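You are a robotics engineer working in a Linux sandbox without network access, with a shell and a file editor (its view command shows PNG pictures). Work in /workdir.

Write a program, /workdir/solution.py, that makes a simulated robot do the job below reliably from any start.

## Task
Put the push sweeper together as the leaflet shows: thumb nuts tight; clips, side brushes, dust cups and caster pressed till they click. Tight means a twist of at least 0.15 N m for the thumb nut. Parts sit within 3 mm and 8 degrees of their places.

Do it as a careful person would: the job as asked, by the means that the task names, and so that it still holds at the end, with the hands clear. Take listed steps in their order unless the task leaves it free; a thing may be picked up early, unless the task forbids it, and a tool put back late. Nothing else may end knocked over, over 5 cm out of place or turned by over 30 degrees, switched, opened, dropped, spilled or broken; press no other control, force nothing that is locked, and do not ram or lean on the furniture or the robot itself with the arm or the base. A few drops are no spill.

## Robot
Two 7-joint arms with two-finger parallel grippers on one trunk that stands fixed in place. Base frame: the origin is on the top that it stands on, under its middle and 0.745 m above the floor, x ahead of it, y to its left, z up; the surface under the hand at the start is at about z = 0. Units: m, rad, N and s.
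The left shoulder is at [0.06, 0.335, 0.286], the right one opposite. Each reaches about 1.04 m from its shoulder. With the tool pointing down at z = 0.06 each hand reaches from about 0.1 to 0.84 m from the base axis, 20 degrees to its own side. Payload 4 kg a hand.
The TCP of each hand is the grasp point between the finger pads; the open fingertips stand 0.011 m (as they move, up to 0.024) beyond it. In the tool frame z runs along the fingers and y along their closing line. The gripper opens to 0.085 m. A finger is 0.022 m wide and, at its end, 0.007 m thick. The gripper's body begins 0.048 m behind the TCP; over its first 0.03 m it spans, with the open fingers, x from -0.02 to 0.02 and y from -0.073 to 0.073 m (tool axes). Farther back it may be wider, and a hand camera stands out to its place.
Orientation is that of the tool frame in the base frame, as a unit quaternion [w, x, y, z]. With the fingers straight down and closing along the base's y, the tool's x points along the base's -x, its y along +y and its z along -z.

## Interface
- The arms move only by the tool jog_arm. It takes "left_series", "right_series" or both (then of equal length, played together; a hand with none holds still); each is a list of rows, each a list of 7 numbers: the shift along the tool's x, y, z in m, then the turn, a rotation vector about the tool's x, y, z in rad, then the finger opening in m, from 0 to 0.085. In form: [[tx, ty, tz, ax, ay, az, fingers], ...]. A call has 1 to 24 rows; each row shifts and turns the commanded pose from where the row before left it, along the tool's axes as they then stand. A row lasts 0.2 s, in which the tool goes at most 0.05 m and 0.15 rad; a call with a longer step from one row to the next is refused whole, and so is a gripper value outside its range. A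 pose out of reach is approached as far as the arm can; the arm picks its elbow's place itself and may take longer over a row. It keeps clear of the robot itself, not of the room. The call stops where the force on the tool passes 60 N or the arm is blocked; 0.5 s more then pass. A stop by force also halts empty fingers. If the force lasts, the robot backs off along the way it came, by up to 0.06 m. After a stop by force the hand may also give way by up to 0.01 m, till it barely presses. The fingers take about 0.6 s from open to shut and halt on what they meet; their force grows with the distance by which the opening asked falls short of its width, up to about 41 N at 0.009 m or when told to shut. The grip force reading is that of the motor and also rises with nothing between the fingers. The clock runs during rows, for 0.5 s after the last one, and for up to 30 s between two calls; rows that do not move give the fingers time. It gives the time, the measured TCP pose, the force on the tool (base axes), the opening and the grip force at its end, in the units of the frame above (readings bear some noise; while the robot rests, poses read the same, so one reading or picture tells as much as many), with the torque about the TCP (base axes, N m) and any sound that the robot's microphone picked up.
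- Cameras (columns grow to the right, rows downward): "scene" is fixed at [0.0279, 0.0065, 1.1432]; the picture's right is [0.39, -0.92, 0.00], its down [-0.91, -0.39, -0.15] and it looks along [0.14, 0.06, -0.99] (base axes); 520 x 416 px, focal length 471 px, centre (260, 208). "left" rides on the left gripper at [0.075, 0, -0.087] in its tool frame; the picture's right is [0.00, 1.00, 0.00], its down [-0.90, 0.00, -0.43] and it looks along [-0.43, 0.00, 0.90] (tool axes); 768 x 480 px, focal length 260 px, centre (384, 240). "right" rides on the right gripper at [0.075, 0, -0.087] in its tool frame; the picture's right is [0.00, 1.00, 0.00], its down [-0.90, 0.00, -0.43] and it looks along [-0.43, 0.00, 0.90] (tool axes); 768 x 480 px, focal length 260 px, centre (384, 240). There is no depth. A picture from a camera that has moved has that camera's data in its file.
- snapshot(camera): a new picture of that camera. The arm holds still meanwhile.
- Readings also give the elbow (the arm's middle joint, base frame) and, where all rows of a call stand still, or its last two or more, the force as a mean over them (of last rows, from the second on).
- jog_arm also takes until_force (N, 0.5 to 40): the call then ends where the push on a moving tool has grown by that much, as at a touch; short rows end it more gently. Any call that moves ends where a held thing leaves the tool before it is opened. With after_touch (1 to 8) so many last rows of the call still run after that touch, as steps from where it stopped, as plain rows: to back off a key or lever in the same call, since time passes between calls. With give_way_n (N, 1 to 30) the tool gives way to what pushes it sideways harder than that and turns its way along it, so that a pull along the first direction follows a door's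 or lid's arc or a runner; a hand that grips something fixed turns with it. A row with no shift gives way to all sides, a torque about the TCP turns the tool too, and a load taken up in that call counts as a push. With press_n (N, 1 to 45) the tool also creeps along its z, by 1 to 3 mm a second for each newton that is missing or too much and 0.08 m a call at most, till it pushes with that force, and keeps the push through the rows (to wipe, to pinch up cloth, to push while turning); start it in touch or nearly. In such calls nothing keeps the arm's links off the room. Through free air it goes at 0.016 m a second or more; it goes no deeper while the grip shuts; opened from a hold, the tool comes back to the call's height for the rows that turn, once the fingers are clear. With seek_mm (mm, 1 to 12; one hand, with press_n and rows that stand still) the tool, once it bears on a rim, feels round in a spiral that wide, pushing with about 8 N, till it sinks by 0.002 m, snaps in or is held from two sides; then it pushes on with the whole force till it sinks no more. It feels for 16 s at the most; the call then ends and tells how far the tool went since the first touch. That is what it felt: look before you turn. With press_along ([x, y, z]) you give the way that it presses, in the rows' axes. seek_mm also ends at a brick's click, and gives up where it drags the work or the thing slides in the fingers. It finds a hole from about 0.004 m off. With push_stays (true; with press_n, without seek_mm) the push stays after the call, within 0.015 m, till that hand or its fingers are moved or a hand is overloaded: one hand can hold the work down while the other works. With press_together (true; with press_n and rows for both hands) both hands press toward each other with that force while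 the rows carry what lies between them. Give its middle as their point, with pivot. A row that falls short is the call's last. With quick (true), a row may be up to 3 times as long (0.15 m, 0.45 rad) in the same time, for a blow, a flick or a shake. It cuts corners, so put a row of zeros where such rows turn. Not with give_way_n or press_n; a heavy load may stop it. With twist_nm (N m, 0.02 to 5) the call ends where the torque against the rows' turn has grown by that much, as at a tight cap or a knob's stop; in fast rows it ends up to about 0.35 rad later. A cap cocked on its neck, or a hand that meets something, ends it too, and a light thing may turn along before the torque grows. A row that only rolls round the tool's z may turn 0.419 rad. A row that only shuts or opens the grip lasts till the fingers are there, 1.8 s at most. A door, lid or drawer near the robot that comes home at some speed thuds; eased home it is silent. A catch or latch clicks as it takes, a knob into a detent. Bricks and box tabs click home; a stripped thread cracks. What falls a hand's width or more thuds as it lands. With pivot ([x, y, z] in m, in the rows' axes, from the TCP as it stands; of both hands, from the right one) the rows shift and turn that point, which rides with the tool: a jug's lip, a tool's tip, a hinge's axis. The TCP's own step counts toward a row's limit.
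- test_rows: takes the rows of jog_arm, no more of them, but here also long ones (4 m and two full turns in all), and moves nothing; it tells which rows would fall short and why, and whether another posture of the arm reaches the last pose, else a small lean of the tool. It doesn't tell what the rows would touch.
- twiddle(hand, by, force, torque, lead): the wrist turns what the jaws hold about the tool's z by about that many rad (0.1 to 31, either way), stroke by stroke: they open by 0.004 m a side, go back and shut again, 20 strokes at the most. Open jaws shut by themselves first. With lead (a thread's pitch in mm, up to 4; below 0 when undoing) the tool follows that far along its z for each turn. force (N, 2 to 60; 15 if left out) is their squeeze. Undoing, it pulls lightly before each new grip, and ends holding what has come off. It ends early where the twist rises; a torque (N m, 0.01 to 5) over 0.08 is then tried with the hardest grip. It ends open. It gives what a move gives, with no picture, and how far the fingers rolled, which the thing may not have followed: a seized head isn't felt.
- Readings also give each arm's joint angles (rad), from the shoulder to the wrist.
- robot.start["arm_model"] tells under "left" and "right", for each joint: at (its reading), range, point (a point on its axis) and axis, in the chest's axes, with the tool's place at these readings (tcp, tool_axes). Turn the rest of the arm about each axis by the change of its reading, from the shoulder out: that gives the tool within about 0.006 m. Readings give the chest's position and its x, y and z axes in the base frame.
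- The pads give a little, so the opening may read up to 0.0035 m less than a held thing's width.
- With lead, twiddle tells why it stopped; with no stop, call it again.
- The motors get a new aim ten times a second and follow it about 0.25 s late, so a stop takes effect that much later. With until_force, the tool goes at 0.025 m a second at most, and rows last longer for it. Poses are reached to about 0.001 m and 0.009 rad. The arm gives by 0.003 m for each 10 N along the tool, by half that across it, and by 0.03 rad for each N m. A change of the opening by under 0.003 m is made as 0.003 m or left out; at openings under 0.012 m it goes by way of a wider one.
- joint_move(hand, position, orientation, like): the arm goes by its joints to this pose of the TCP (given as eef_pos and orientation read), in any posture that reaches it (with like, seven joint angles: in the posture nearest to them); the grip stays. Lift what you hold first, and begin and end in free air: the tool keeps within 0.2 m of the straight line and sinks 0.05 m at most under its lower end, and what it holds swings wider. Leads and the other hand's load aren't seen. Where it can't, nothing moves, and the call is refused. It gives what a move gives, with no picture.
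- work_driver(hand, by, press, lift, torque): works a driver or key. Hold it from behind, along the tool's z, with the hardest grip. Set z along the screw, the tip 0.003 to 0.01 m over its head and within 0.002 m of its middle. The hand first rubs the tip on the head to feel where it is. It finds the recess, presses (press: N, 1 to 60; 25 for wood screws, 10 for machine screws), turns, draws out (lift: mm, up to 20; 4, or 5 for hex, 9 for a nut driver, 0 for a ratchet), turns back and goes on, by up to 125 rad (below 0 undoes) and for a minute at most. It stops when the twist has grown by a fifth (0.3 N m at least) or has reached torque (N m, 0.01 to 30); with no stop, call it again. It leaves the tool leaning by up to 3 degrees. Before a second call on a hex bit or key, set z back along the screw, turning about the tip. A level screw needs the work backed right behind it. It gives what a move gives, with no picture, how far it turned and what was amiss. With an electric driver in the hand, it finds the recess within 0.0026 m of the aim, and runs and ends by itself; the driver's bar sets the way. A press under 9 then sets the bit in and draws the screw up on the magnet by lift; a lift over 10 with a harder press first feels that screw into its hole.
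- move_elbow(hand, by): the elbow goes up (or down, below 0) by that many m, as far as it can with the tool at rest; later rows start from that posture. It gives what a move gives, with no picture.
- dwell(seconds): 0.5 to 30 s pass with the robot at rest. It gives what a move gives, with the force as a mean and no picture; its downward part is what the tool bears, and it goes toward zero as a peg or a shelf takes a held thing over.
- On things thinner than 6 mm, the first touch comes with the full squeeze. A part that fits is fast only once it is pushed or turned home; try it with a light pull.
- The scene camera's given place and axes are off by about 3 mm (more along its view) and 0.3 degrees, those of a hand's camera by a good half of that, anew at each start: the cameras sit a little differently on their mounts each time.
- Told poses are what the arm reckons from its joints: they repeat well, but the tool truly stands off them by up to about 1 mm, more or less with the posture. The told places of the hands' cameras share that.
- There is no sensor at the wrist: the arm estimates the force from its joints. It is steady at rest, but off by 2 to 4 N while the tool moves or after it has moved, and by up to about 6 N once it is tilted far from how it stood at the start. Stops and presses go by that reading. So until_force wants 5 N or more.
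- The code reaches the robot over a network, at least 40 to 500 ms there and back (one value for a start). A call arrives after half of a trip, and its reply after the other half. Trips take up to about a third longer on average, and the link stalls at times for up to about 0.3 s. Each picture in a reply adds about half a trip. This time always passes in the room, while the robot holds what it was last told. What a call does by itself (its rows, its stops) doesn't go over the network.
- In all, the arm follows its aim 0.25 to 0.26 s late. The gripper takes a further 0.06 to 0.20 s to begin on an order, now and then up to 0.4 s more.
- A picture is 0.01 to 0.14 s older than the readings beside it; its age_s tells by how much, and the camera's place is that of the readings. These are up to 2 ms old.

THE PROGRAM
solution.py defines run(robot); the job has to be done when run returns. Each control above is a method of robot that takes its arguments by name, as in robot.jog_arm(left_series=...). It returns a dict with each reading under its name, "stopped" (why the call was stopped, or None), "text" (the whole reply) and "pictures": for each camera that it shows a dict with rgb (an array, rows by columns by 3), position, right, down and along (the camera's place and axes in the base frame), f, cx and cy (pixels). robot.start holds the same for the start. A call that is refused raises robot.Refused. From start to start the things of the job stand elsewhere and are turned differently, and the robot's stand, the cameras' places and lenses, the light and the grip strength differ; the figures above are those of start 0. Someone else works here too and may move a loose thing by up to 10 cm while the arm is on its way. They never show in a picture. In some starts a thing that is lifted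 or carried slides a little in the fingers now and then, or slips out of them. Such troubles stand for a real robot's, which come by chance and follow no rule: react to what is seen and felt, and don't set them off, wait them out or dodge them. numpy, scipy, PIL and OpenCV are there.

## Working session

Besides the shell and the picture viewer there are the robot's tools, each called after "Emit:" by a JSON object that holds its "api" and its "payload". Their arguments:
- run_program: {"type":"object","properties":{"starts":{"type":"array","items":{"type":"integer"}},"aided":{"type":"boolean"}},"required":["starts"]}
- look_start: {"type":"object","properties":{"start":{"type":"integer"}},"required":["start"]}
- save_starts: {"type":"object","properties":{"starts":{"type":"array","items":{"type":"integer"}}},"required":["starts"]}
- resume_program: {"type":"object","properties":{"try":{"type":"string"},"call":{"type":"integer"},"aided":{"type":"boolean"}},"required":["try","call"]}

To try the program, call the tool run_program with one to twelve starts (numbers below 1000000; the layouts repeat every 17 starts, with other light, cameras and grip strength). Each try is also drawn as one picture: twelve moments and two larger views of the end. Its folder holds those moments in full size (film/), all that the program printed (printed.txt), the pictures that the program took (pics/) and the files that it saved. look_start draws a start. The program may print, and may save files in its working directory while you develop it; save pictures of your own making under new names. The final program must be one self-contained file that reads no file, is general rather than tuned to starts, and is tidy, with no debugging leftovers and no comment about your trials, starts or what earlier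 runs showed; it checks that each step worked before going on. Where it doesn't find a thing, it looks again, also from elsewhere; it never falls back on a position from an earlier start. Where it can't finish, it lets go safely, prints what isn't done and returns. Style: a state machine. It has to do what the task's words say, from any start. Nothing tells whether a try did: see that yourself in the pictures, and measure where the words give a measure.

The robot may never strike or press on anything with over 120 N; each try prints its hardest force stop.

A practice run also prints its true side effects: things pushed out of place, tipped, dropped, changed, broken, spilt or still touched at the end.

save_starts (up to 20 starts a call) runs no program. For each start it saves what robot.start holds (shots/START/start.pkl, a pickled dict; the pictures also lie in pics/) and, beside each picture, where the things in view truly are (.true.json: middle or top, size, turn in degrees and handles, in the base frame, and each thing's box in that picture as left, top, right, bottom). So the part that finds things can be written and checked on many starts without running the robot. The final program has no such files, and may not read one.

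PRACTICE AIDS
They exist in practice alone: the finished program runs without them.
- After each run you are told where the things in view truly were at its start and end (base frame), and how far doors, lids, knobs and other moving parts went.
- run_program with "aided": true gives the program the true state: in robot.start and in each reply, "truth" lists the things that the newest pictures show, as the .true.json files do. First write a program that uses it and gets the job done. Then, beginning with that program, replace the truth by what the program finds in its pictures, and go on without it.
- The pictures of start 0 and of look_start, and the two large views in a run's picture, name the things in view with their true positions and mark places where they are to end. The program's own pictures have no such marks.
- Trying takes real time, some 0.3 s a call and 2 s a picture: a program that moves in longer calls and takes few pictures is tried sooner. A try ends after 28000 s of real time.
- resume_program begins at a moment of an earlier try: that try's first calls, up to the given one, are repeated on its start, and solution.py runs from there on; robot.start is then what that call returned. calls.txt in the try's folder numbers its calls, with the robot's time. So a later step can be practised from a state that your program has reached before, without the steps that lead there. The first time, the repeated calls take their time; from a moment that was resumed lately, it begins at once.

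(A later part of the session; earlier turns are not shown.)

```bash
cd /workdir; ls; ls src dev runs; wc -l src/*
```

```text
dev
pics
runs
shots
solution.py
src
src_v1
start0
v
dev:
build.py
cal.pkl
dims.py
e1.py
e2.py
e3.py
e4.py
e5.py
ed.py
explib.py
fitdims.py
grip.py
k.py
lib.py
log.py
m1.py
m2.py
m3.py
m4.py
mont.py
mosaic.py
old_a_head.py
old_b_solids.py
ov.py
resume.py
shell.pkl
show.py
t1.py
t10.py
t11.py
t12.py
t13.py
t14.py
t15.py
t16.py
t17.py
t18.py
t19.py
t2.py
t20.py
t21.py
t22.py
t23.py
t24.py
t25.py
t26.py
t27.py
t28.py
t29.py
t3.py
t30.py
t31.py
t32.py
t33.py
t34.py
t35.py
t4.py
t5.py
t6.py
t7.py
t8.py
t9.py
tri.py
z.py

runs:
002_start3
003_start0
004_start0
006_start34
007_start2
008_start17
008_start18
008_start20
008_start21
008_start22
008_start23
009_start0
010_start15
010_start2
010_start6
011_start0
012_start0
012_start1
012_start2
012_start3
012_start4
013_start1
013_start2
013_start4
013_start5
013_start7
014_start0
014_start1
014_start2
014_start4
015_start0
015_start2
015_start3
015_start5
016_start2
017_start2
018_start2
019_start2

src:
a_head.py
b_solids.py
c_shapes.py
d_robot.py
e_views.py
f_kinds.py
g_finder.py
h_motion.py
i_plan.py
j_scout.py
k_job.py
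    91 src/a_head.py
   163 src/b_solids.py
    94 src/c_shapes.py
   123 src/d_robot.py
   323 src/e_views.py
   206 src/f_kinds.py
   285 src/g_finder.py
   356 src/h_motion.py
   197 src/i_plan.py
   252 src/j_scout.py
   522 src/k_job.py
  2612 total
```

```bash
cd /workdir; cat src/k_job.py
```

```text
# ---------------------------------------------------------------- the job

class State(Enum):
    GET_BEARINGS = auto()
    SURVEY = auto()
    CHOOSE = auto()
    SEARCH = auto()
    APPROACH = auto()
    GRASP = auto()
    SET_ASIDE = auto()
    ALIGN = auto()
    INSERT = auto()
    START_THREAD = auto()
    SCREW_DOWN = auto()
    TIGHTEN = auto()
    RELEASE = auto()
    CHECK = auto()
    PRESS = auto()
    RECORD = auto()
    RECOVER = auto()
    FIND_SHELL = auto()
    GIVE_UP = auto()
    CLEAR_HANDS = auto()
    DONE = auto()


PATIENCE = 70                   # rounds of the state machine that one part may take
AIMS = np.array([(0, 0), (0, 0), (1.2, 0), (-1.2, 0), (0, 1.2), (0, -1.2), (2.4, 0), (-2.4, 0),
                 (1.4, 1.8), (-1.4, -1.8), (1.4, -1.8), (-1.4, 1.8)]) * MM        # along and across the pads
PITCH, NEARLY_DOWN, NUDGE, TIGHT = 1.0 * MM, 0.4 * MM, 0.075, 0.21


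def off(a, b):  # dbg
    d = inverse(b) @ a  # dbg
    return f'{(d[:3, 3] / MM).round(2)} {(turn_of(d) / DEG).round(1)}'  # dbg


class Job:
    """The state machine: each state is the method of the same name, and returns the next state."""

    def __init__(self, robot):
        self.robot, self.room = robot, Room()
        self.arms = left, right = Arm(robot, "left", self.room), Arm(robot, "right", self.room)
        left.other, right.other = right, left
        self.scout, self.planner = Scout(self.room, self.arms), Planner(self.room, self.arms)
        self.begin_afresh()

    def begin_afresh(self):
        """Forgets what concerned only the part just fitted."""
        self.plan, self.setback, self.staged = None, None, False
        self.rounds, self.troubles = 0, 0
        self.last_place, self.leads = None, []
        self.is_placed = self.is_tight = self.room.heard_click = False
        self.rejections = 0                             # of the way in which the part sits, since it was last taken

    def run(self, state=State.GET_BEARINGS):
        while state is not State.DONE:
            dbg(state.name, self.arms[0].reading['time'])
            try:
                state = getattr(self, state.name.lower())()
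            except Setback as setback:
                print(f"{state.name}: {setback}")
                self.setback, self.troubles, self.rounds = setback, self.troubles + 1, self.rounds + 2
                state = State.RECOVER if self.rounds < PATIENCE + 12 else State.GIVE_UP
        left = [f"{kind.name} ({len(self.room.open_places[kind])})" for kind in self.room.wanted]
        print("not done: " + ", ".join(left) if left else "the sweeper is put together")

    @property
    def arm(self):
        return self.plan.arm

    @property
    def kind(self):
        return self.plan.part.kind

    @property
    def placed(self):
        """The part as it will be at the end of its trip."""
        plan = self.plan
        return Part(plan.part.shape, plan.goal if plan.place is None else self.room.shell.frame @ plan.goal, self.kind)

    def seat(self, above=0.0):
        """The tool's pose when the part is so far above the end of its trip."""
        return shifted(self.placed.frame @ self.plan.grasp, EZ * above)

    def gap(self):
        return self.arm.tool[2, 3] - self.seat()[2, 3]

    def sits(self, part, place):
        height = part and part.height_over(self.room.shell.frame @ place)
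        return height is not None and height < part.kind.headroom

    # ---- finding things

    def get_bearings(self):
        room = self.room
        for arm in self.arms:
            centres, radii = arm.chain.beads(arm.posture[None], FULL_OPEN)
            room.widen(centres[0], radii)
            room.widen(arm.chain.shoulder, 0.1)
        room.widen(np.zeros(3), 0.2)
        if self.troubles:
            for arm in self.arms:
                arm.slide(arm.aim @ spun(EY * 0.15 * self.troubles * (-1) ** self.troubles))
        views = [arm.look() for arm in self.arms]
        shell, agreement = find_shell(views)
        leaflet, legibility = find_leaflet(views, shell)
        dbg('  bearings', round(agreement, 2), round(legibility, 2))
        if agreement < 0.2:
            raise Setback("the shell is not in sight")
        room.shell, room.leaflet = Thing(SHELL, shell), Thing(LEAFLET, leaflet)
        room.widen(room.leaflet.corners, 0)
        self.scout.stake_out(room.shell, ELBOW_ROOM)
        self.scout.doubt(room.shell.centre, 0.5)
        for arm in self.arms:
            arm.slide(shifted(arm.aim, EZ * (0.38 - arm.aim[2, 3])), 0.03)
        return State.SURVEY

    def survey(self):
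        room, scout = self.room, self.scout
        for arm in self.arms:
            if not arm.calibrated:
                for view in scout.calibrate(arm):
                    scout.notice(view)
                for _ in range(3):
                    scout.look_round([arm])
        for _ in range(6):
            if all(sum(part.kind is kind and part.evidence > 0.2 for part in room.loose) >= len(kind.places) for kind in KINDS):
                break
            scout.look_round()
        scout.surroundings = LEAST_ROOM
        dbg([(p.kind.name, round(p.evidence, 2)) for p in sorted(self.room.parts, key=lambda p: KINDS.index(p.kind))])
        return State.CHOOSE

    def choose(self):
        room, self.plan, self.is_placed = self.room, None, False
        self.rounds += 1
        if not room.wanted or self.rounds > PATIENCE:
            return State.CLEAR_HANDS
        kind = room.wanted[0]
        places = room.open_places[kind]
        parts = sorted((part for part in room.loose if part.kind is kind and part.is_sure),
                       key=lambda part: -part.trust - max(part.evidence, part.studied))[:len(places)]
        if len(parts) < len(places):
            return State.SEARCH
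        for part in parts:
            if not part.studied and (kind is CASTER or not part.is_upright or self.troubles > 1):
                self.scout.study(part)
                return State.CHOOSE
        may_stage = not self.staged
        for part, place in itertools.product(parts, places):
            if self.sits(part, place):
                parts, places, may_stage = [part], [place], False
        self.plan, self.leads = self.planner.best(parts, places, may_stage), []
        if self.plan is None or self.plan.cost > 5:
            for part in parts:
                self.scout.stake_out(part, ELBOW_ROOM)
            self.plan = self.planner.best(parts, places, may_stage)
        if self.plan is None:
            for part in parts:
                part.studied = False
            raise Setback(f"no grasp on the {kind.name} can be reached")
        dbg('PLAN', kind.name, self.plan.arm.side, round(self.plan.cost, 2), 'staged' if self.plan.place is None else self.plan.place[:3, 3], self.plan.part.centre.round(3), 'w', round(self.plan.width / MM, 1), 'lean', round(math.acos(np.clip(-(self.plan.part.frame @ self.plan.grasp)[2, 2], -1, 1)) / DEG), round(math.acos(np.clip(-self.seat()[2, 2], -1, 1)) / DEG))
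        return State.APPROACH

    def search(self):
        """One step in the search for a part: at doubtful sightings, where it last was, then everywhere."""
        room, scout, kind, last = self.room, self.scout, self.room.wanted[0], self.last_place
        unsure = [part for part in room.loose if part.kind is kind and not part.is_sure
                  and not any(other.kind is kind and other.overlaps(part) for other in scout.dismissed)]
        likely = [part for part in unsure if part.evidence > 0.12 or len(self.leads) == 1]
        if likely:
            scout.study(max(likely, key=lambda part: part.evidence))
            return State.CHOOSE
        if not self.leads:
            if last is not None:
                in_shell = Thing(SHELL_BULK, room.shell.frame).distance(last[None] * (1, 1, 0))[0] < 0.02
                scout.doubt(last, 0.15)
                self.leads += [scout.look_round] * (0 if in_shell else 2) + [partial(scout.rummage, kind, last, 0.08)]
            self.leads += [scout.look_round] * 3 + [partial(scout.rummage, kind, room.shell.centre, 0.14)]
            self.leads += [partial(scout.doubt, room.shell.centre, 0.7)] + [scout.look_round] * 8 + [scout.dismissed.clear]
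        self.leads.pop(0)()
        return State.CHOOSE

    # ---- taking a part

    def approach(self):
        arm, part, planned = self.arm, self.plan.part, self.plan.part.frame
        hover = backed_off(planned @ self.plan.grasp, rise_of(part))
        arm.other.park([hover, self.seat(0.05)])
        arm.grip = FULL_OPEN
        arm.travel(hover)
        arm.set_grip(FULL_OPEN)
        self.last_place = part.centre
        if self.plan.place is not None and self.sits(part, self.plan.place) and (self.rejections < 2 or self.kind.threaded):
            self.room.parts.remove(part)
            return State.RELEASE
        score = self.scout.notice(arm.look()).get(part, 0)
        if not part.studied and score < part.kind.doubt + 0.1:
            part.evidence = min(part.evidence, 0.3)
        is_there = part in self.room.parts and part.is_sure
        dbg('  seen', round(score, 2), is_there, off(part.frame, planned))
        is_as_planned = norm(apply(planned, part.shape.centre) - part.centre) < 0.012 and (
            norm(turn_of(part.frame @ inverse(planned))) < 20 * DEG)
        return State.GRASP if is_there and is_as_planned and self.planner.can_take(self.plan) else State.CHOOSE

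    def grasp(self):
        plan, arm, part, room = self.plan, self.arm, self.plan.part, self.room
        arm.grip = min(plan.width + 2 * plan.play, FULL_OPEN)
        arm.slide(backed_off(part.frame @ plan.grasp, 0.03))
        free = leeway((1, 1, 1), (3, 3, 3)) if part.askew else leeway((20, 20, 0.4), (0, 0, 20))
        frame, agreement = refit(arm.look(), part, leeway((3, 3, 0), (0, 0, 3)) * (not part.askew), free,
                                 others=[room.shell] + room.fitted)
        dbg('  close', round(agreement, 2), off(frame, part.frame))
        part.evidence, part.studied = 0.3, False
        if agreement < 0.45 * part.score:
            raise Setback(f"the {part.kind.name} is no longer where it was")
        target = frame @ plan.grasp
        if not arm.sink(target, unit((backed_off(target, 1) - target)[:3, 3])):
            raise Setback(f"the fingers met something on their way to the {part.kind.name}")
        arm.set_grip(0)
        missed = inverse(arm.tool) @ target
        dbg('  width', round(arm.opening / MM, 1), 'missed', off(target, arm.tool), arm.force)
        if abs(arm.opening - plan.width) > 2 * MM + 0.03 * plan.width:
            raise Setback(f"the fingers don't find the {part.kind.name} as it was seen")
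        plan.grasp = plan.grasp @ inverse(pose(missed[:3, 3] * (1, 0, 1), turn(turn_of(missed) * EY)))
        room.parts.remove(part)
        room.stands += [part.stand] * bool(part.stand)
        arm.load, plan.width = Part(part.shape, inverse(plan.grasp), part.kind), arm.opening
        room.heard_click, self.rejections = False, 0
        arm.slide(shifted(arm.aim, EZ * rise_of(part)))
        return State.SET_ASIDE if plan.place is None else State.ALIGN

    def follow_load(self, view):
        """Takes note if the view shows clearly that the part has slid or turned between the pads."""
        arm, tool = self.arm, view.told @ inverse(CAMERA)
        load, axes = arm.load.at(tool @ arm.load.frame), arm.level_axes
        outline = Outline(view, load)
        stayed = outline.agreement(settle([outline], load, leeway((0.4, 0.4, 0.7), (0.5, 1, 1)), axes, (3, 2, 2)))
        choices = [refit(view, load, leeway((along, 0, down), (0, 14, 0)),
                         leeway((along + 0.3, 0.4, down + 0.3), (0.5, 8, 1)), axes) for along, down in ((0, 8), (5, 0))]
        choices = [(agreement - 0.06 * order, frame) for order, (frame, agreement) in enumerate(choices)
                   if load.at(frame).centre[2] < load.centre[2] + MM]
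        agreement, frame = max(choices, key=lambda choice: choice[0], default=(0, load.frame))
        shift, twist = load.offset_from(frame)
        has_slid = agreement > max(stayed + 0.18, 0.5) and (shift > 1.2 * MM or twist > 3 * DEG)
        dbg('  load', round(stayed, 2), round(agreement, 2), ((load.at(frame).centre - load.centre) @ axes / MM).round(1), round(twist / DEG, 1), round(arm.opening / MM, 1), 'SLID' * int(has_slid))
        if has_slid:
            arm.load.frame = inverse(tool) @ frame
            self.plan.grasp = inverse(arm.load.frame)
        return has_slid

    def carry_on(self, places):
        """Finds a new goal for the part in the fingers."""
        plan = self.planner.onward(self.plan, places)
        self.plan = plan or replace(self.plan, goal=self.plan.part.frame, place=None)
        return State.SET_ASIDE if self.plan.place is None else State.ALIGN

    def set_aside(self):
        arm, part = self.arm, self.placed
        arm.other.park([arm.tool, self.seat(0.05)])
        arm.travel(self.seat(rise_of(part)))
        view = arm.look()
        has_slid = self.follow_load(view)
        self.scout.notice(view, [arm.carried])
        if self.rounds < PATIENCE and (has_slid or any(other.overlaps(part) for other in self.room.loose if other.is_sure)):
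            self.rounds += 4
            return self.carry_on([])
        arm.slide(self.seat(0.015))
        arm.sink(self.seat(0.5 * MM))
        part.evidence, self.last_place, self.staged = 0.25, part.centre, True
        self.room.parts.append(part)
        self.let_go(WIDE_PLAY)
        self.scout.notice(arm.look())
        return State.CHOOSE

    def let_go(self, play):
        arm = self.arm
        arm.load = None
        arm.set_grip(max(arm.opening, self.plan.width + 2 * play))
        arm.slide(backed_off(arm.aim, max(CARRY_HEIGHT + 0.025 - arm.aim[2, 3], 0.03)), 0.008)
        arm.set_grip(FULL_OPEN)

    # ---- fitting it

    def sight(self):
        """Looks at the shell and the held part; tells whether either is far from where it was taken to be."""
        view, before = self.arm.look(), self.seat()
        self.follow_load(view)
        self.scout.track_shell(view, [self.arm.carried])
        dbg('  seat', off(self.seat(), before))
        return norm(self.seat()[:3, 3] - before[:3, 3]) > 0.012 or norm(turn_of(self.seat() @ inverse(before))) > 5 * DEG

    def align(self):
        if self.carry_on([self.plan.place]) is State.SET_ASIDE:
            return State.SET_ASIDE
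        arm, high = self.arm, rise_of(self.placed)
        arm.other.park([arm.tool, self.seat(0.05)])
        arm.travel(self.seat(high))
        if not self.sight():
            arm.slide(self.seat(self.kind.entry + 4 * MM))
            if not self.sight():
                return State.INSERT
            arm.slide(shifted(arm.aim, EZ * (high - self.gap())))
        self.rounds += 4
        return State.ALIGN if self.rounds < PATIENCE else self.carry_on([])

    def insert(self):
        arm, kind = self.arm, self.kind
        low = kind.entry - 3 * MM if kind is NUT else 0.5 * MM
        for attempt, aim in enumerate(AIMS @ arm.level_axes.T[:2]):
            if attempt:
                arm.slide(shifted(arm.aim, EZ * (kind.entry + 4 * MM - self.gap())), 4 * MM)
                self.sight()
                arm.slide(shifted(self.seat(kind.entry + 3 * MM), aim), 4 * MM)
            enough = min(2.2 * MM + attempt * 0.5 * MM + kind.clicks * kind.entry, kind.entry / 2)
            enough = kind.entry + 1.2 * MM if kind is NUT else enough
            target = shifted(self.seat(low), aim)
            arm.sink(target)
            for share in (0.25, -0.25, 0.5) * kind.meshes:
                if enough < self.gap() < kind.entry - 4 * MM:
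                    arm.sink(nudged(target, np.r_[0, 0, 0, EZ * share * kind.period], self.placed.centre))
            dbg('  insert', attempt, 'gap', round(self.gap() / MM, 1), ((arm.tool[:3, 3] - self.seat()[:3, 3]) @ self.room.shell.frame[:3, :2] / MM).round(1), arm.force)
            if self.gap() < enough:
                break
        else:
            raise Setback(f"the {kind.name} doesn't go into its place")
        self.is_placed = True
        for force in (18, 30) * kind.clicks:
            if not self.room.heard_click:
                arm.push_down(force)
                dbg('  push', force, 'gap', round(self.gap() / MM, 1), arm.force, self.room.heard_click)
        return State.START_THREAD if kind is NUT else State.RELEASE

    def start_thread(self):
        arm = self.arm
        arm.push_down(8, np.tile(np.r_[0, 0, 0, EZ * STROKE / 16], (16, 1)))
        dbg('  started', round(self.gap() / MM, 1), arm.force, round(arm.twist, 3))
        return State.RELEASE

    def height_of_nut(self):
        """How far the nut between the open fingers stands above its seat, as the camera sees it."""
        view = self.arm.look()
        before = self.seat()  # dbg
        self.scout.track_shell(view, [self.placed])
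        nut = self.scout.at_place(self.placed, [view])
        dbg('  gap', round(self.gap() / MM, 1), 'shell yaw', round(yaw_of(self.room.shell.frame) / DEG, 1), off(self.seat(), before), self.arm.posture.round(2))
        if nut is None:
            raise Setback("the thumb nut is not on its stud")
        return nut.height_over(self.placed.frame)

    def grip_nut(self, height, depth):
        """Takes the nut at the beginning of a stroke, and bears down on it as far as the arm gives by that depth."""
        arm = self.arm
        arm.slide(self.seat(height))
        arm.set_grip(0)
        if abs(arm.opening - self.plan.width) > 2.5 * MM:
            raise Setback("the fingers don't find the thumb nut")
        arm.step(shifted(arm.aim, -EZ * depth), 2 * MM)

    def free_nut(self):
        arm = self.arm
        arm.step(shifted(arm.aim, EZ * (arm.tool[2, 3] - arm.aim[2, 3])), 2 * MM)
        arm.set_grip(self.plan.width + 2 * WIDE_PLAY)

    def screw_down(self):
        arm, lead, midway = self.arm, PITCH * STROKE / math.tau, spun(EZ * STROKE / 2)
        arm.other.park([self.seat(0.05) @ midway])
        arm.travel(self.seat(0.05) @ midway)
        arm.grip = self.plan.width + 2 * WIDE_PLAY
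        arm.slide(self.seat(NUT.entry + 4 * MM) @ midway)
        for _ in range(10):
            levels = np.arange(self.height_of_nut(), NEARLY_DOWN + lead, -lead)[:3]
            if not len(levels):
                return State.TIGHTEN
            for level in levels:
                self.grip_nut(level, 2 * MM)
                is_stiff = arm.roll(STROKE, 0.2, PITCH, twist_nm=0.35)
                dbg('  stroke', is_stiff, round(arm.twist, 2), arm.force) if is_stiff else 0
                self.free_nut()
                if is_stiff:
                    break
        raise Setback("the thumb nut doesn't run down its thread")

    def turn_against_twist(self, idle):
        """One short stroke, bearing down to hold the shell; gives the turn after which the nut felt tight, if it did."""
        arm, twists, before = self.arm, [], self.room.shell.frame
        self.grip_nut(0, 7 * MM)
        while len(twists) < 3 or len(twists) < 14 and np.mean(twists[-3:]) < TIGHT:
            arm.roll(NUDGE, NUDGE)
            twists.append(arm.twist - idle)
        dbg('  twists', np.round(twists, 2), arm.force, off(arm.tool, self.seat()))
        self.free_nut()
        is_down = self.height_of_nut() < 0.8 * MM
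        dragged = norm(turn_of(self.room.shell.frame @ inverse(before)))
        if is_down and (np.mean(twists[-3:]) >= TIGHT or dragged > 5 * DEG):
            return len(twists) * NUDGE - dragged
        return math.inf

    def tighten(self):
        """The twist is read against that of an empty stroke. A tight nut resists again as soon as it is taken anew."""
        arm, idle, has_resisted = self.arm, [], False
        arm.slide(self.seat(MM))
        for _ in range(9):
            arm.roll(1.5 * NUDGE, 2 * NUDGE)
            idle.append(arm.twist)
        dbg('  idle', np.round(idle, 2))
        for _ in range(12):
            free_turn = self.turn_against_twist(np.mean(idle))
            if has_resisted and free_turn < 30 * DEG:
                self.is_tight = True
                return State.RELEASE
            has_resisted = math.isfinite(free_turn)
        raise Setback("the thumb nut doesn't get tight")

    def release(self):
        self.is_placed = True
        self.let_go(CLOSE_PLAY)
        return State.CHECK

    def check(self):
        scout, kind, view = self.scout, self.kind, self.arm.look()
        scout.track_shell(view, [self.placed])
        self.last_place, found = self.placed.centre, scout.at_place(self.placed, [view])
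        if self.is_tight or kind.clicks and self.room.heard_click:
            return State.RECORD
        if not self.sits(found, self.plan.place):
            views = scout.views_of(self.placed.centre, 0.7 * self.placed.shape.radius)
            found = scout.at_place(self.placed, views)
        if not self.sits(found, self.plan.place):
            return self.reject(found, f"the {kind.name} doesn't sit in its place")
        return State.SCREW_DOWN if kind is NUT else State.PRESS if kind.clicks else State.RECORD

    def reject(self, part, reason):
        """The part counts as loose again, and is looked for if it wasn't seen."""
        print(reason)
        self.room.parts += [part] * bool(part)
        self.rejections, self.troubles, self.rounds = self.rejections + 1, self.troubles + 1, self.rounds + 2
        return State.CHOOSE

    def press(self):
        arm, tool = self.arm, self.planner.pressing(self.arm, self.placed)
        if tool is not None:
            arm.other.park([tool])
            arm.travel(shifted(tool, EZ * 0.04))
            arm.set_grip(0)
            arm.slide(shifted(tool, EZ * 0.01))
            arm.sink(tool)
            for force in (25, 35, 45):
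                if not self.room.heard_click:
                    arm.push_down(force)
                    dbg('  press', force, off(arm.tool, tool), arm.force, self.room.heard_click)
            arm.slide(shifted(tool, EZ * 0.04))
            arm.set_grip(FULL_OPEN)
        if self.room.heard_click:
            return State.RECORD
        return self.reject(replace(self.placed, evidence=0.25), f"the {self.kind.name} doesn't click")

    def record(self):
        plan, room = self.plan, self.room
        room.parts.append(Part(plan.part.shape, plan.goal, self.kind, fitted=True))
        room.open_places[self.kind] = [place for place in room.open_places[self.kind] if place is not plan.place]
        self.begin_afresh()
        return State.CHOOSE

    # ---- setbacks, and the end

    def recover(self):
        """Frees the hand from where the setback left it."""
        if self.room.shell is None:
            return State.GET_BEARINGS
        if self.plan:
            arm = self.arm
            if isinstance(self.setback, Slip):
                self.last_place = apply(arm.tool, apply(inverse(self.plan.grasp), self.kind.shape.centre))
                self.is_placed |= self.plan.place is not None and norm((self.last_place - self.placed.centre)[:2]) < 4 * MM
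            elif not self.scout.has_lost_shell:
                self.planner.shun(arm, arm.tool)
            self.is_placed |= bool(self.kind.clicks and arm.load and self.room.heard_click)
            if arm.load and not self.is_placed:
                arm.step(shifted(arm.aim, EZ * max(CARRY_HEIGHT - arm.carried.corners[:, 2].min(), 0)), 8 * MM)
            else:
                self.let_go(CLOSE_PLAY if self.is_placed else self.plan.play)
        return State.FIND_SHELL if self.scout.has_lost_shell else self.take_up_again([])

    def find_shell(self):
        self.scout.find_shell_again()
        return self.take_up_again([self.plan.place] if self.plan and self.plan.place is not None else [])

    def take_up_again(self, places):
        """The state in which the work goes on after a setback; a part in the fingers may go to these places."""
        if self.is_placed:
            return State.CHECK
        if self.plan and self.arm.load:
            return self.carry_on(places)
        if self.plan:
            self.scout.notice(self.arm.look())
        return State.CHOOSE if all(arm.calibrated for arm in self.arms) or self.rounds > PATIENCE else State.SURVEY

    def give_up(self):
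        """Sets down what is still held, straight below where it is, and lifts the open hands."""
        for arm in self.arms:
            with suppress(Setback):
                if arm.load:
                    arm.sink(shifted(arm.aim, -EZ * arm.carried.corners[:, 2].min()))
            arm.load = None
            with suppress(Setback):
                arm.set_grip(arm.opening + 2 * CLOSE_PLAY)
                arm.step(backed_off(arm.aim, max(0.15 - arm.aim[2, 3], 0)), 8 * MM)
        return State.CLEAR_HANDS

    def clear_hands(self):
        for arm in self.arms:
            with suppress(Setback):
                arm.park()
        return State.DONE


def run(robot):
    Job(robot).run()
```

```bash
cd /workdir; cat src/j_scout.py
```

```text
# ---------------------------------------------------------------- keeping track of what is on the table

SEEN_IN_PASSING = leeway((10, 10, 0.7), (0.25, 0.25, 10))
ELBOW_ROOM, LEAST_ROOM = 0.105, 0.06


class Scout:
    """Looks round with the hands' cameras and keeps the room's list of things up to date."""

    def __init__(self, room, arms):
        self.room, self.arms = room, arms
        self.cells = table_grid(0.03)[0]
        self.unseen = np.zeros(len(self.cells))
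        self.surroundings = ELBOW_ROOM
        self.dismissed, self.has_lost_shell = [], False

    def stake_out(self, thing, radius):
        """A thing shows that there is table under it and room about it."""
        self.room.widen(thing.centre if isinstance(thing, Part) else thing.corners, radius)
        self.room.on_table = np.vstack([self.room.on_table, thing.corners[::7, :2]])

    # ---- what one view tells

    def track_shell(self, view, others=()):
        """Fits the shell to the view, as far as that shows it."""
        shell, hiding = self.room.shell, self.room.fitted + list(others)
        shell = shell.at(flat_pose(*shell.frame[:2, 3], yaw_of(shell.frame)))
        share = view.shows(apply(shell.frame, SHELL.points[::20]), others).mean()
        if share < 0.05:
            return

        def fitted_from(frame):
            return refit(view, shell.at(frame), leeway((5, 5, 0), (0, 0, 2)), SEEN_IN_PASSING, others=hiding)

        frame, agreement = fitted_from(shell.frame)
        if agreement < 0.55 and share > 0.15:
            fingers = apply(view.told @ inverse(CAMERA), np.zeros(3))
            moved, better = max((fitted_from(sweep(view, shell, np.arange(-15, 15.1, 1.5) * DEG, 19, hiding, about))
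                                 for about in (shell.centre, fingers)), key=lambda result: result[1])
            frame, agreement = (moved, better) if better > agreement + 0.05 else (frame, agreement)
        dbg('  shell', round(share, 2), round(agreement, 2), off(frame, shell.frame)) if agreement < 0.55 or norm(frame - shell.frame)[:3].max() > 0.02 else 0
        if agreement > 0.42:
            self.room.shell = shell.at(frame)
        elif share > 0.15:
            self.has_lost_shell = True
            raise Setback("the shell doesn't show where it should be")

    def find_shell_again(self):
        """Looks for the shell from higher up, round about where it last was."""
        room, views = self.room, []
        probes = room.shell.centre + lattice((0.24, 0.24, 0), 0.04)

        def merit(viewpoint):
            novelty = min([norm(view.eye - viewpoint.eye) for view in views] + [0.2])
            return viewpoint.shows(probes).mean() * novelty

        for _ in range(4):
            views.append(self.best_view(
                self.arms, lambda arm: arm.postures_about(room.shell.centre, 700, (0, 0.15), (0.2, 0.3), 0.3), merit))
            frame, agreement = find_shell(views, [part for part in room.parts if part.fitted], room.fixtures())
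            dbg('  found shell', round(agreement, 2), off(frame, room.shell.frame))
            if agreement > 0.45:
                room.shell, self.has_lost_shell = Thing(SHELL, frame), False
                return self.stake_out(room.shell, LEAST_ROOM)
        raise Setback("the shell is not to be found")

    def notice(self, view, held=()):
        """Takes in all that a view shows; gives the score of each part that is in it."""
        room = self.room
        self.track_shell(view, held)
        finder = Finder(view, [Thing(SHELL_BULK, room.shell.frame), *held], room.wanted)
        scores = {}
        for sighting in filter(self.is_likely, finder.parts(room.loose)):
            part = self.take_in(sighting, view.eye)
            if part:
                scores[part] = sighting.score
        for part in room.loose:
            if part not in scores and finder.misses(part):
                dbg('  missed', part.kind.name, part.centre, round(part.evidence, 2))
                room.parts.remove(part)
            elif part in scores and part.is_sure:
                self.stake_out(part, self.surroundings)
        self.unseen[self.covered_by(view)] *= 0.1
        dbg('  notice', [f'{p.kind.name[:7]}{s:.2f}' + '^' * (not p.is_upright) for p, s in scores.items()])
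        return scores

    def is_likely(self, part):
        foot = part.centre[None] * (1, 1, 0) + EZ * MM
        things = self.room.fixtures() + [arm.chain.column() for arm in self.arms] + self.room.stands * (not part.kind.perch)
        return all(thing.distance(foot)[0] > 0 for thing in things)

    def take_in(self, new, eye):
        """Merges a sighting with what is known to lie there; gives the part that it stands for, if any."""
        rivals = [old for old in self.room.loose if old.overlaps(new)]
        part = max((old for old in rivals if old.kind is new.kind), key=lambda old: old.trust, default=new)
        if any(old is not part and (old.studied or old.trust + 0.3 * old.evidence > new.trust + 0.3 * part.evidence)
               for old in rivals):
            return None
        self.room.parts = [old for old in self.room.parts if old not in rivals] + [part]
        if all(norm(eye - other) > 0.03 for other in part.eyes):
            part.evidence = min(part.evidence + max(new.score - new.kind.doubt, 0), 1)
            part.eyes += (eye,)
        shift, twist = part.offset_from(new.frame)
        is_near = new.seen_from < 0.3
        if part.studied and not (is_near and shift > 7 * MM and new.score > new.kind.doubt + 0.15):
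            return part
        if twist > 25 * DEG and 0.7 * part.trust < new.trust < part.trust / 0.7:
            part.evidence = min(part.evidence, 0.3)
        if is_near or new.trust > part.trust:
            part.move_to(new.frame)
            part.score, part.seen_from, part.studied, part.askew = new.score, new.seen_from, False, False
        return part

    # ---- looking for things

    def covered_by(self, viewpoint):
        """The cells of the table that a camera sees well."""
        distances = norm(self.cells - viewpoint.eye)
        seen = (distances < 0.5) & (viewpoint.eye[2] > 0.6 * distances) & (self.unseen > 0)
        seen[seen] = viewpoint.shows(self.cells[seen], [Thing(SHELL_BULK, self.room.shell.frame)], 0.015)
        return seen

    def doubt(self, around, spread):
        """Marks the table about a point as wanting a look."""
        cells, room = self.cells, self.room
        near = np.min([norm((cells - arm.chain.shoulder)[:, :2]) for arm in self.arms], 0) < 0.8
        free = np.all([thing.distance(cells + EZ * 0.01) > 0.01 for thing in room.fixtures() + room.clutter()], 0)
        before = apply(inverse(room.leaflet.frame), cells)[:, 0] < 0.2
        want = np.exp(-(norm((cells - around)[:, :2]) / spread) ** 2) * near * free * before
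        self.unseen = np.maximum(self.unseen, want * (want > 0.1))

    def best_view(self, arms, draw, merit):
        """Takes a picture from the best of the postures that are drawn for these arms."""
        choices = []
        for arm in arms:
            postures, tools = draw(arm)
            free = arm.margin(postures, with_other=False) > 0 if len(postures) else []
            for posture, tool in zip(postures[free][:80], tools[free]):
                viewpoint = Viewpoint(tool @ CAMERA, arm.blockers(posture, tool, FULL_OPEN, with_other=False))
                effort = 0.4 * arm.parked + 0.03 * np.abs(posture - arm.posture).max()
                choices.append((merit(viewpoint) * (1 - effort), arm, tool))
        if not choices:
            raise Setback("there is no room to take a look")
        _, arm, tool = max(choices, key=lambda choice: choice[0])
        arm.other.park([tool])
        arm.grip = arm.grip if arm.load else FULL_OPEN
        arm.travel(tool)
        if not arm.load:
            arm.set_grip(FULL_OPEN)
        return arm.look()

    def look_round(self, arms=None):
        """Takes in the view that shows most of what has not been seen."""
        self.notice(self.best_view(
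            arms or self.arms, lambda arm: arm.postures_about(arm.chain.shoulder, 1800, (0.15, 0.6), (0.2, 0.3), 0.5),
            lambda viewpoint: self.unseen @ self.covered_by(viewpoint)))

    def views_of(self, point, spread, count=3):
        """Near views of what lies about a point, from different sides."""
        probes, views = point + lattice((spread, spread, 0), spread / 2), []
        hiding = [thing for thing in self.room.obstacles() if thing.distance(point[None])[0] > 5 * MM]

        def merit(viewpoint):
            novelty = min([angle_between(view.eye - point, viewpoint.eye - point) for view in views] + [50 * DEG])
            steepness = min(unit(viewpoint.eye - point)[2], 0.85)
            shown = viewpoint.shows(probes, hiding, 6 * MM).mean()
            return (shown * steepness) ** 2 * (novelty + 0.1) / max(norm(viewpoint.eye - point), 0.19 + spread / 2)

        for _ in range(count):
            views.append(self.best_view(
                self.arms, lambda arm: arm.postures_about(point, 700, (0, 0.22), (0.08, 0.18), 0.45), merit))
            self.track_shell(views[-1])
        return views

    def accept(self, part):
        """Enters a part that has been found in several views, unless it shows too poorly."""
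        dbg('  located', part.kind.name, round(part.score, 2), part.centre, 'up', part.frame[2, :3], 'askew' * part.askew)
        if part.score < max(part.kind.doubt - 0.1, 0.3) or any(
                old.kind is part.kind and old.overlaps(part) for old in self.room.fitted):
            return False
        part.evidence = 0.5
        self.room.parts = [old for old in self.room.parts if old.fitted or old.studied or not old.overlaps(part)] + [part]
        self.stake_out(part, self.surroundings)
        return True

    def study(self, part):
        """Settles from several sides what a part is, and how it lies."""
        room, kind = self.room, part.kind
        views = self.views_of(part.centre, 0.7 * part.shape.radius)
        room.parts.remove(part)
        others = [thing for thing in room.obstacles() if thing.distance(part.centre[None], 0.15)[0] < 0.15]
        alike = [k for k in room.wanted if k is kind or {k, kind} == {SMALL_GEAR, CASTER}]
        found = max((Locator(k, views, others).at_rest(part.centre) for k in alike), key=lambda p: p.score)
        if found.score < 0.5 and any(thing.distance(found.corners).min() < 8 * MM for thing in others):
            leaning = Locator(kind, views, others).askew(part.centre + lattice((0.025, 0.025, 0.02), 4 * MM))
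            found = leaning if leaning.score > found.score + 0.08 else found
        if not self.accept(found):
            self.dismissed.append(part)
            for view in views:
                self.notice(view)

    def rummage(self, kind, point, spread):
        """Looks for a part that may have come to lie on other things or in the shell."""
        point = point * (1, 1, 0) + EZ * 0.03
        views = self.views_of(point, 0.7 * spread, 4)
        others = [thing for thing in self.room.obstacles() if thing.distance(point[None], 0.3)[0] < 2 * spread]
        found = Locator(kind, views, others).askew(point + lattice((spread, spread, 0.025), 5 * MM))
        if not self.accept(found):
            for view in views:
                self.notice(view)

    def at_place(self, part, views):
        """The part as the views show it at or straight above the place where it is meant to be, or None."""
        kind, hiding = part.kind, self.room.fitted + [self.room.shell]
        half = min(kind.entry, 10 * MM) / 2
        raised = part.at(shifted(part.frame, EZ * (half - MM)))
        outlines = [Outline(view, raised, hiding) for view in views]
        spans = np.r_[0, 0, half + MM, 0, 0, min(kind.period / 2, 0.3) * (kind.spins is ROUND)]
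        frames = [settle(outlines, part.at(start), leeway((0.5, 0.5, 3), (2, 2, 5)), reaches=(3, 2, 2))
                  for start in [part.frame] + [outline.search(raised, spans) for outline in outlines]]
        agreements = [np.mean([outline.agreement(frame) for outline in outlines]) for frame in frames]
        best = np.argmax(np.add(agreements, 0.03 * (np.arange(len(frames)) == 0)))
        found = replace(part, frame=frames[best], score=agreements[best], evidence=0.5, studied=True)
        dbg('  placed', kind.name, len(views), np.round(agreements, 2), off(found.frame, part.frame))
        return found if found.score > 0.4 and found.height_over(part.frame) is not None else None

    def calibrate(self, arm):
        """Finds how the camera sits on its hand, by looking at the shell from all sides."""
        room, views = self.room, []
        for height, heading in ((0.16, 0), (0.1, 90), (0.16, 180), (0.1, 270)):
            tools = np.array([room.shell.frame @ flat_pose(x, y, (heading + off) * DEG) @ pose((0.02, 0, height), DOWN)
                              for x, y in ((0, 0), (0, 0.07), (0, -0.07), (0.07, 0), (-0.07, 0))
                              for off in (0, -20, 20, -40, 40)])
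            postures, slack = arm.chain.solve(tools)
            usable = (slack > 0.1) & (arm.margin(postures, with_other=False) > 0)
            if usable.any():
                arm.other.park([tools[usable.argmax()]])
                arm.travel(tools[usable.argmax()])
                views.append(arm.look())
        if len(views) < 2:
            raise Setback(f"the {arm.side} hand can't get over the shell")
        frame, mount = find_shell(views)[0], arm.mount
        for _ in range(2):
            mount, frame, agreement = calibrate(views, Thing(SHELL, frame), mount)
        dbg('calibrated', arm.side, len(views), (mount[:3, 3] / MM).round(2), (turn_of(mount) / MM).round(1), round(agreement, 2))
        room.shell = Thing(SHELL, frame)
        if agreement < 0.35:
            raise Setback(f"the {arm.side} camera's views of the shell don't agree")
        arm.mount, arm.calibrated = mount, True
        return views
```

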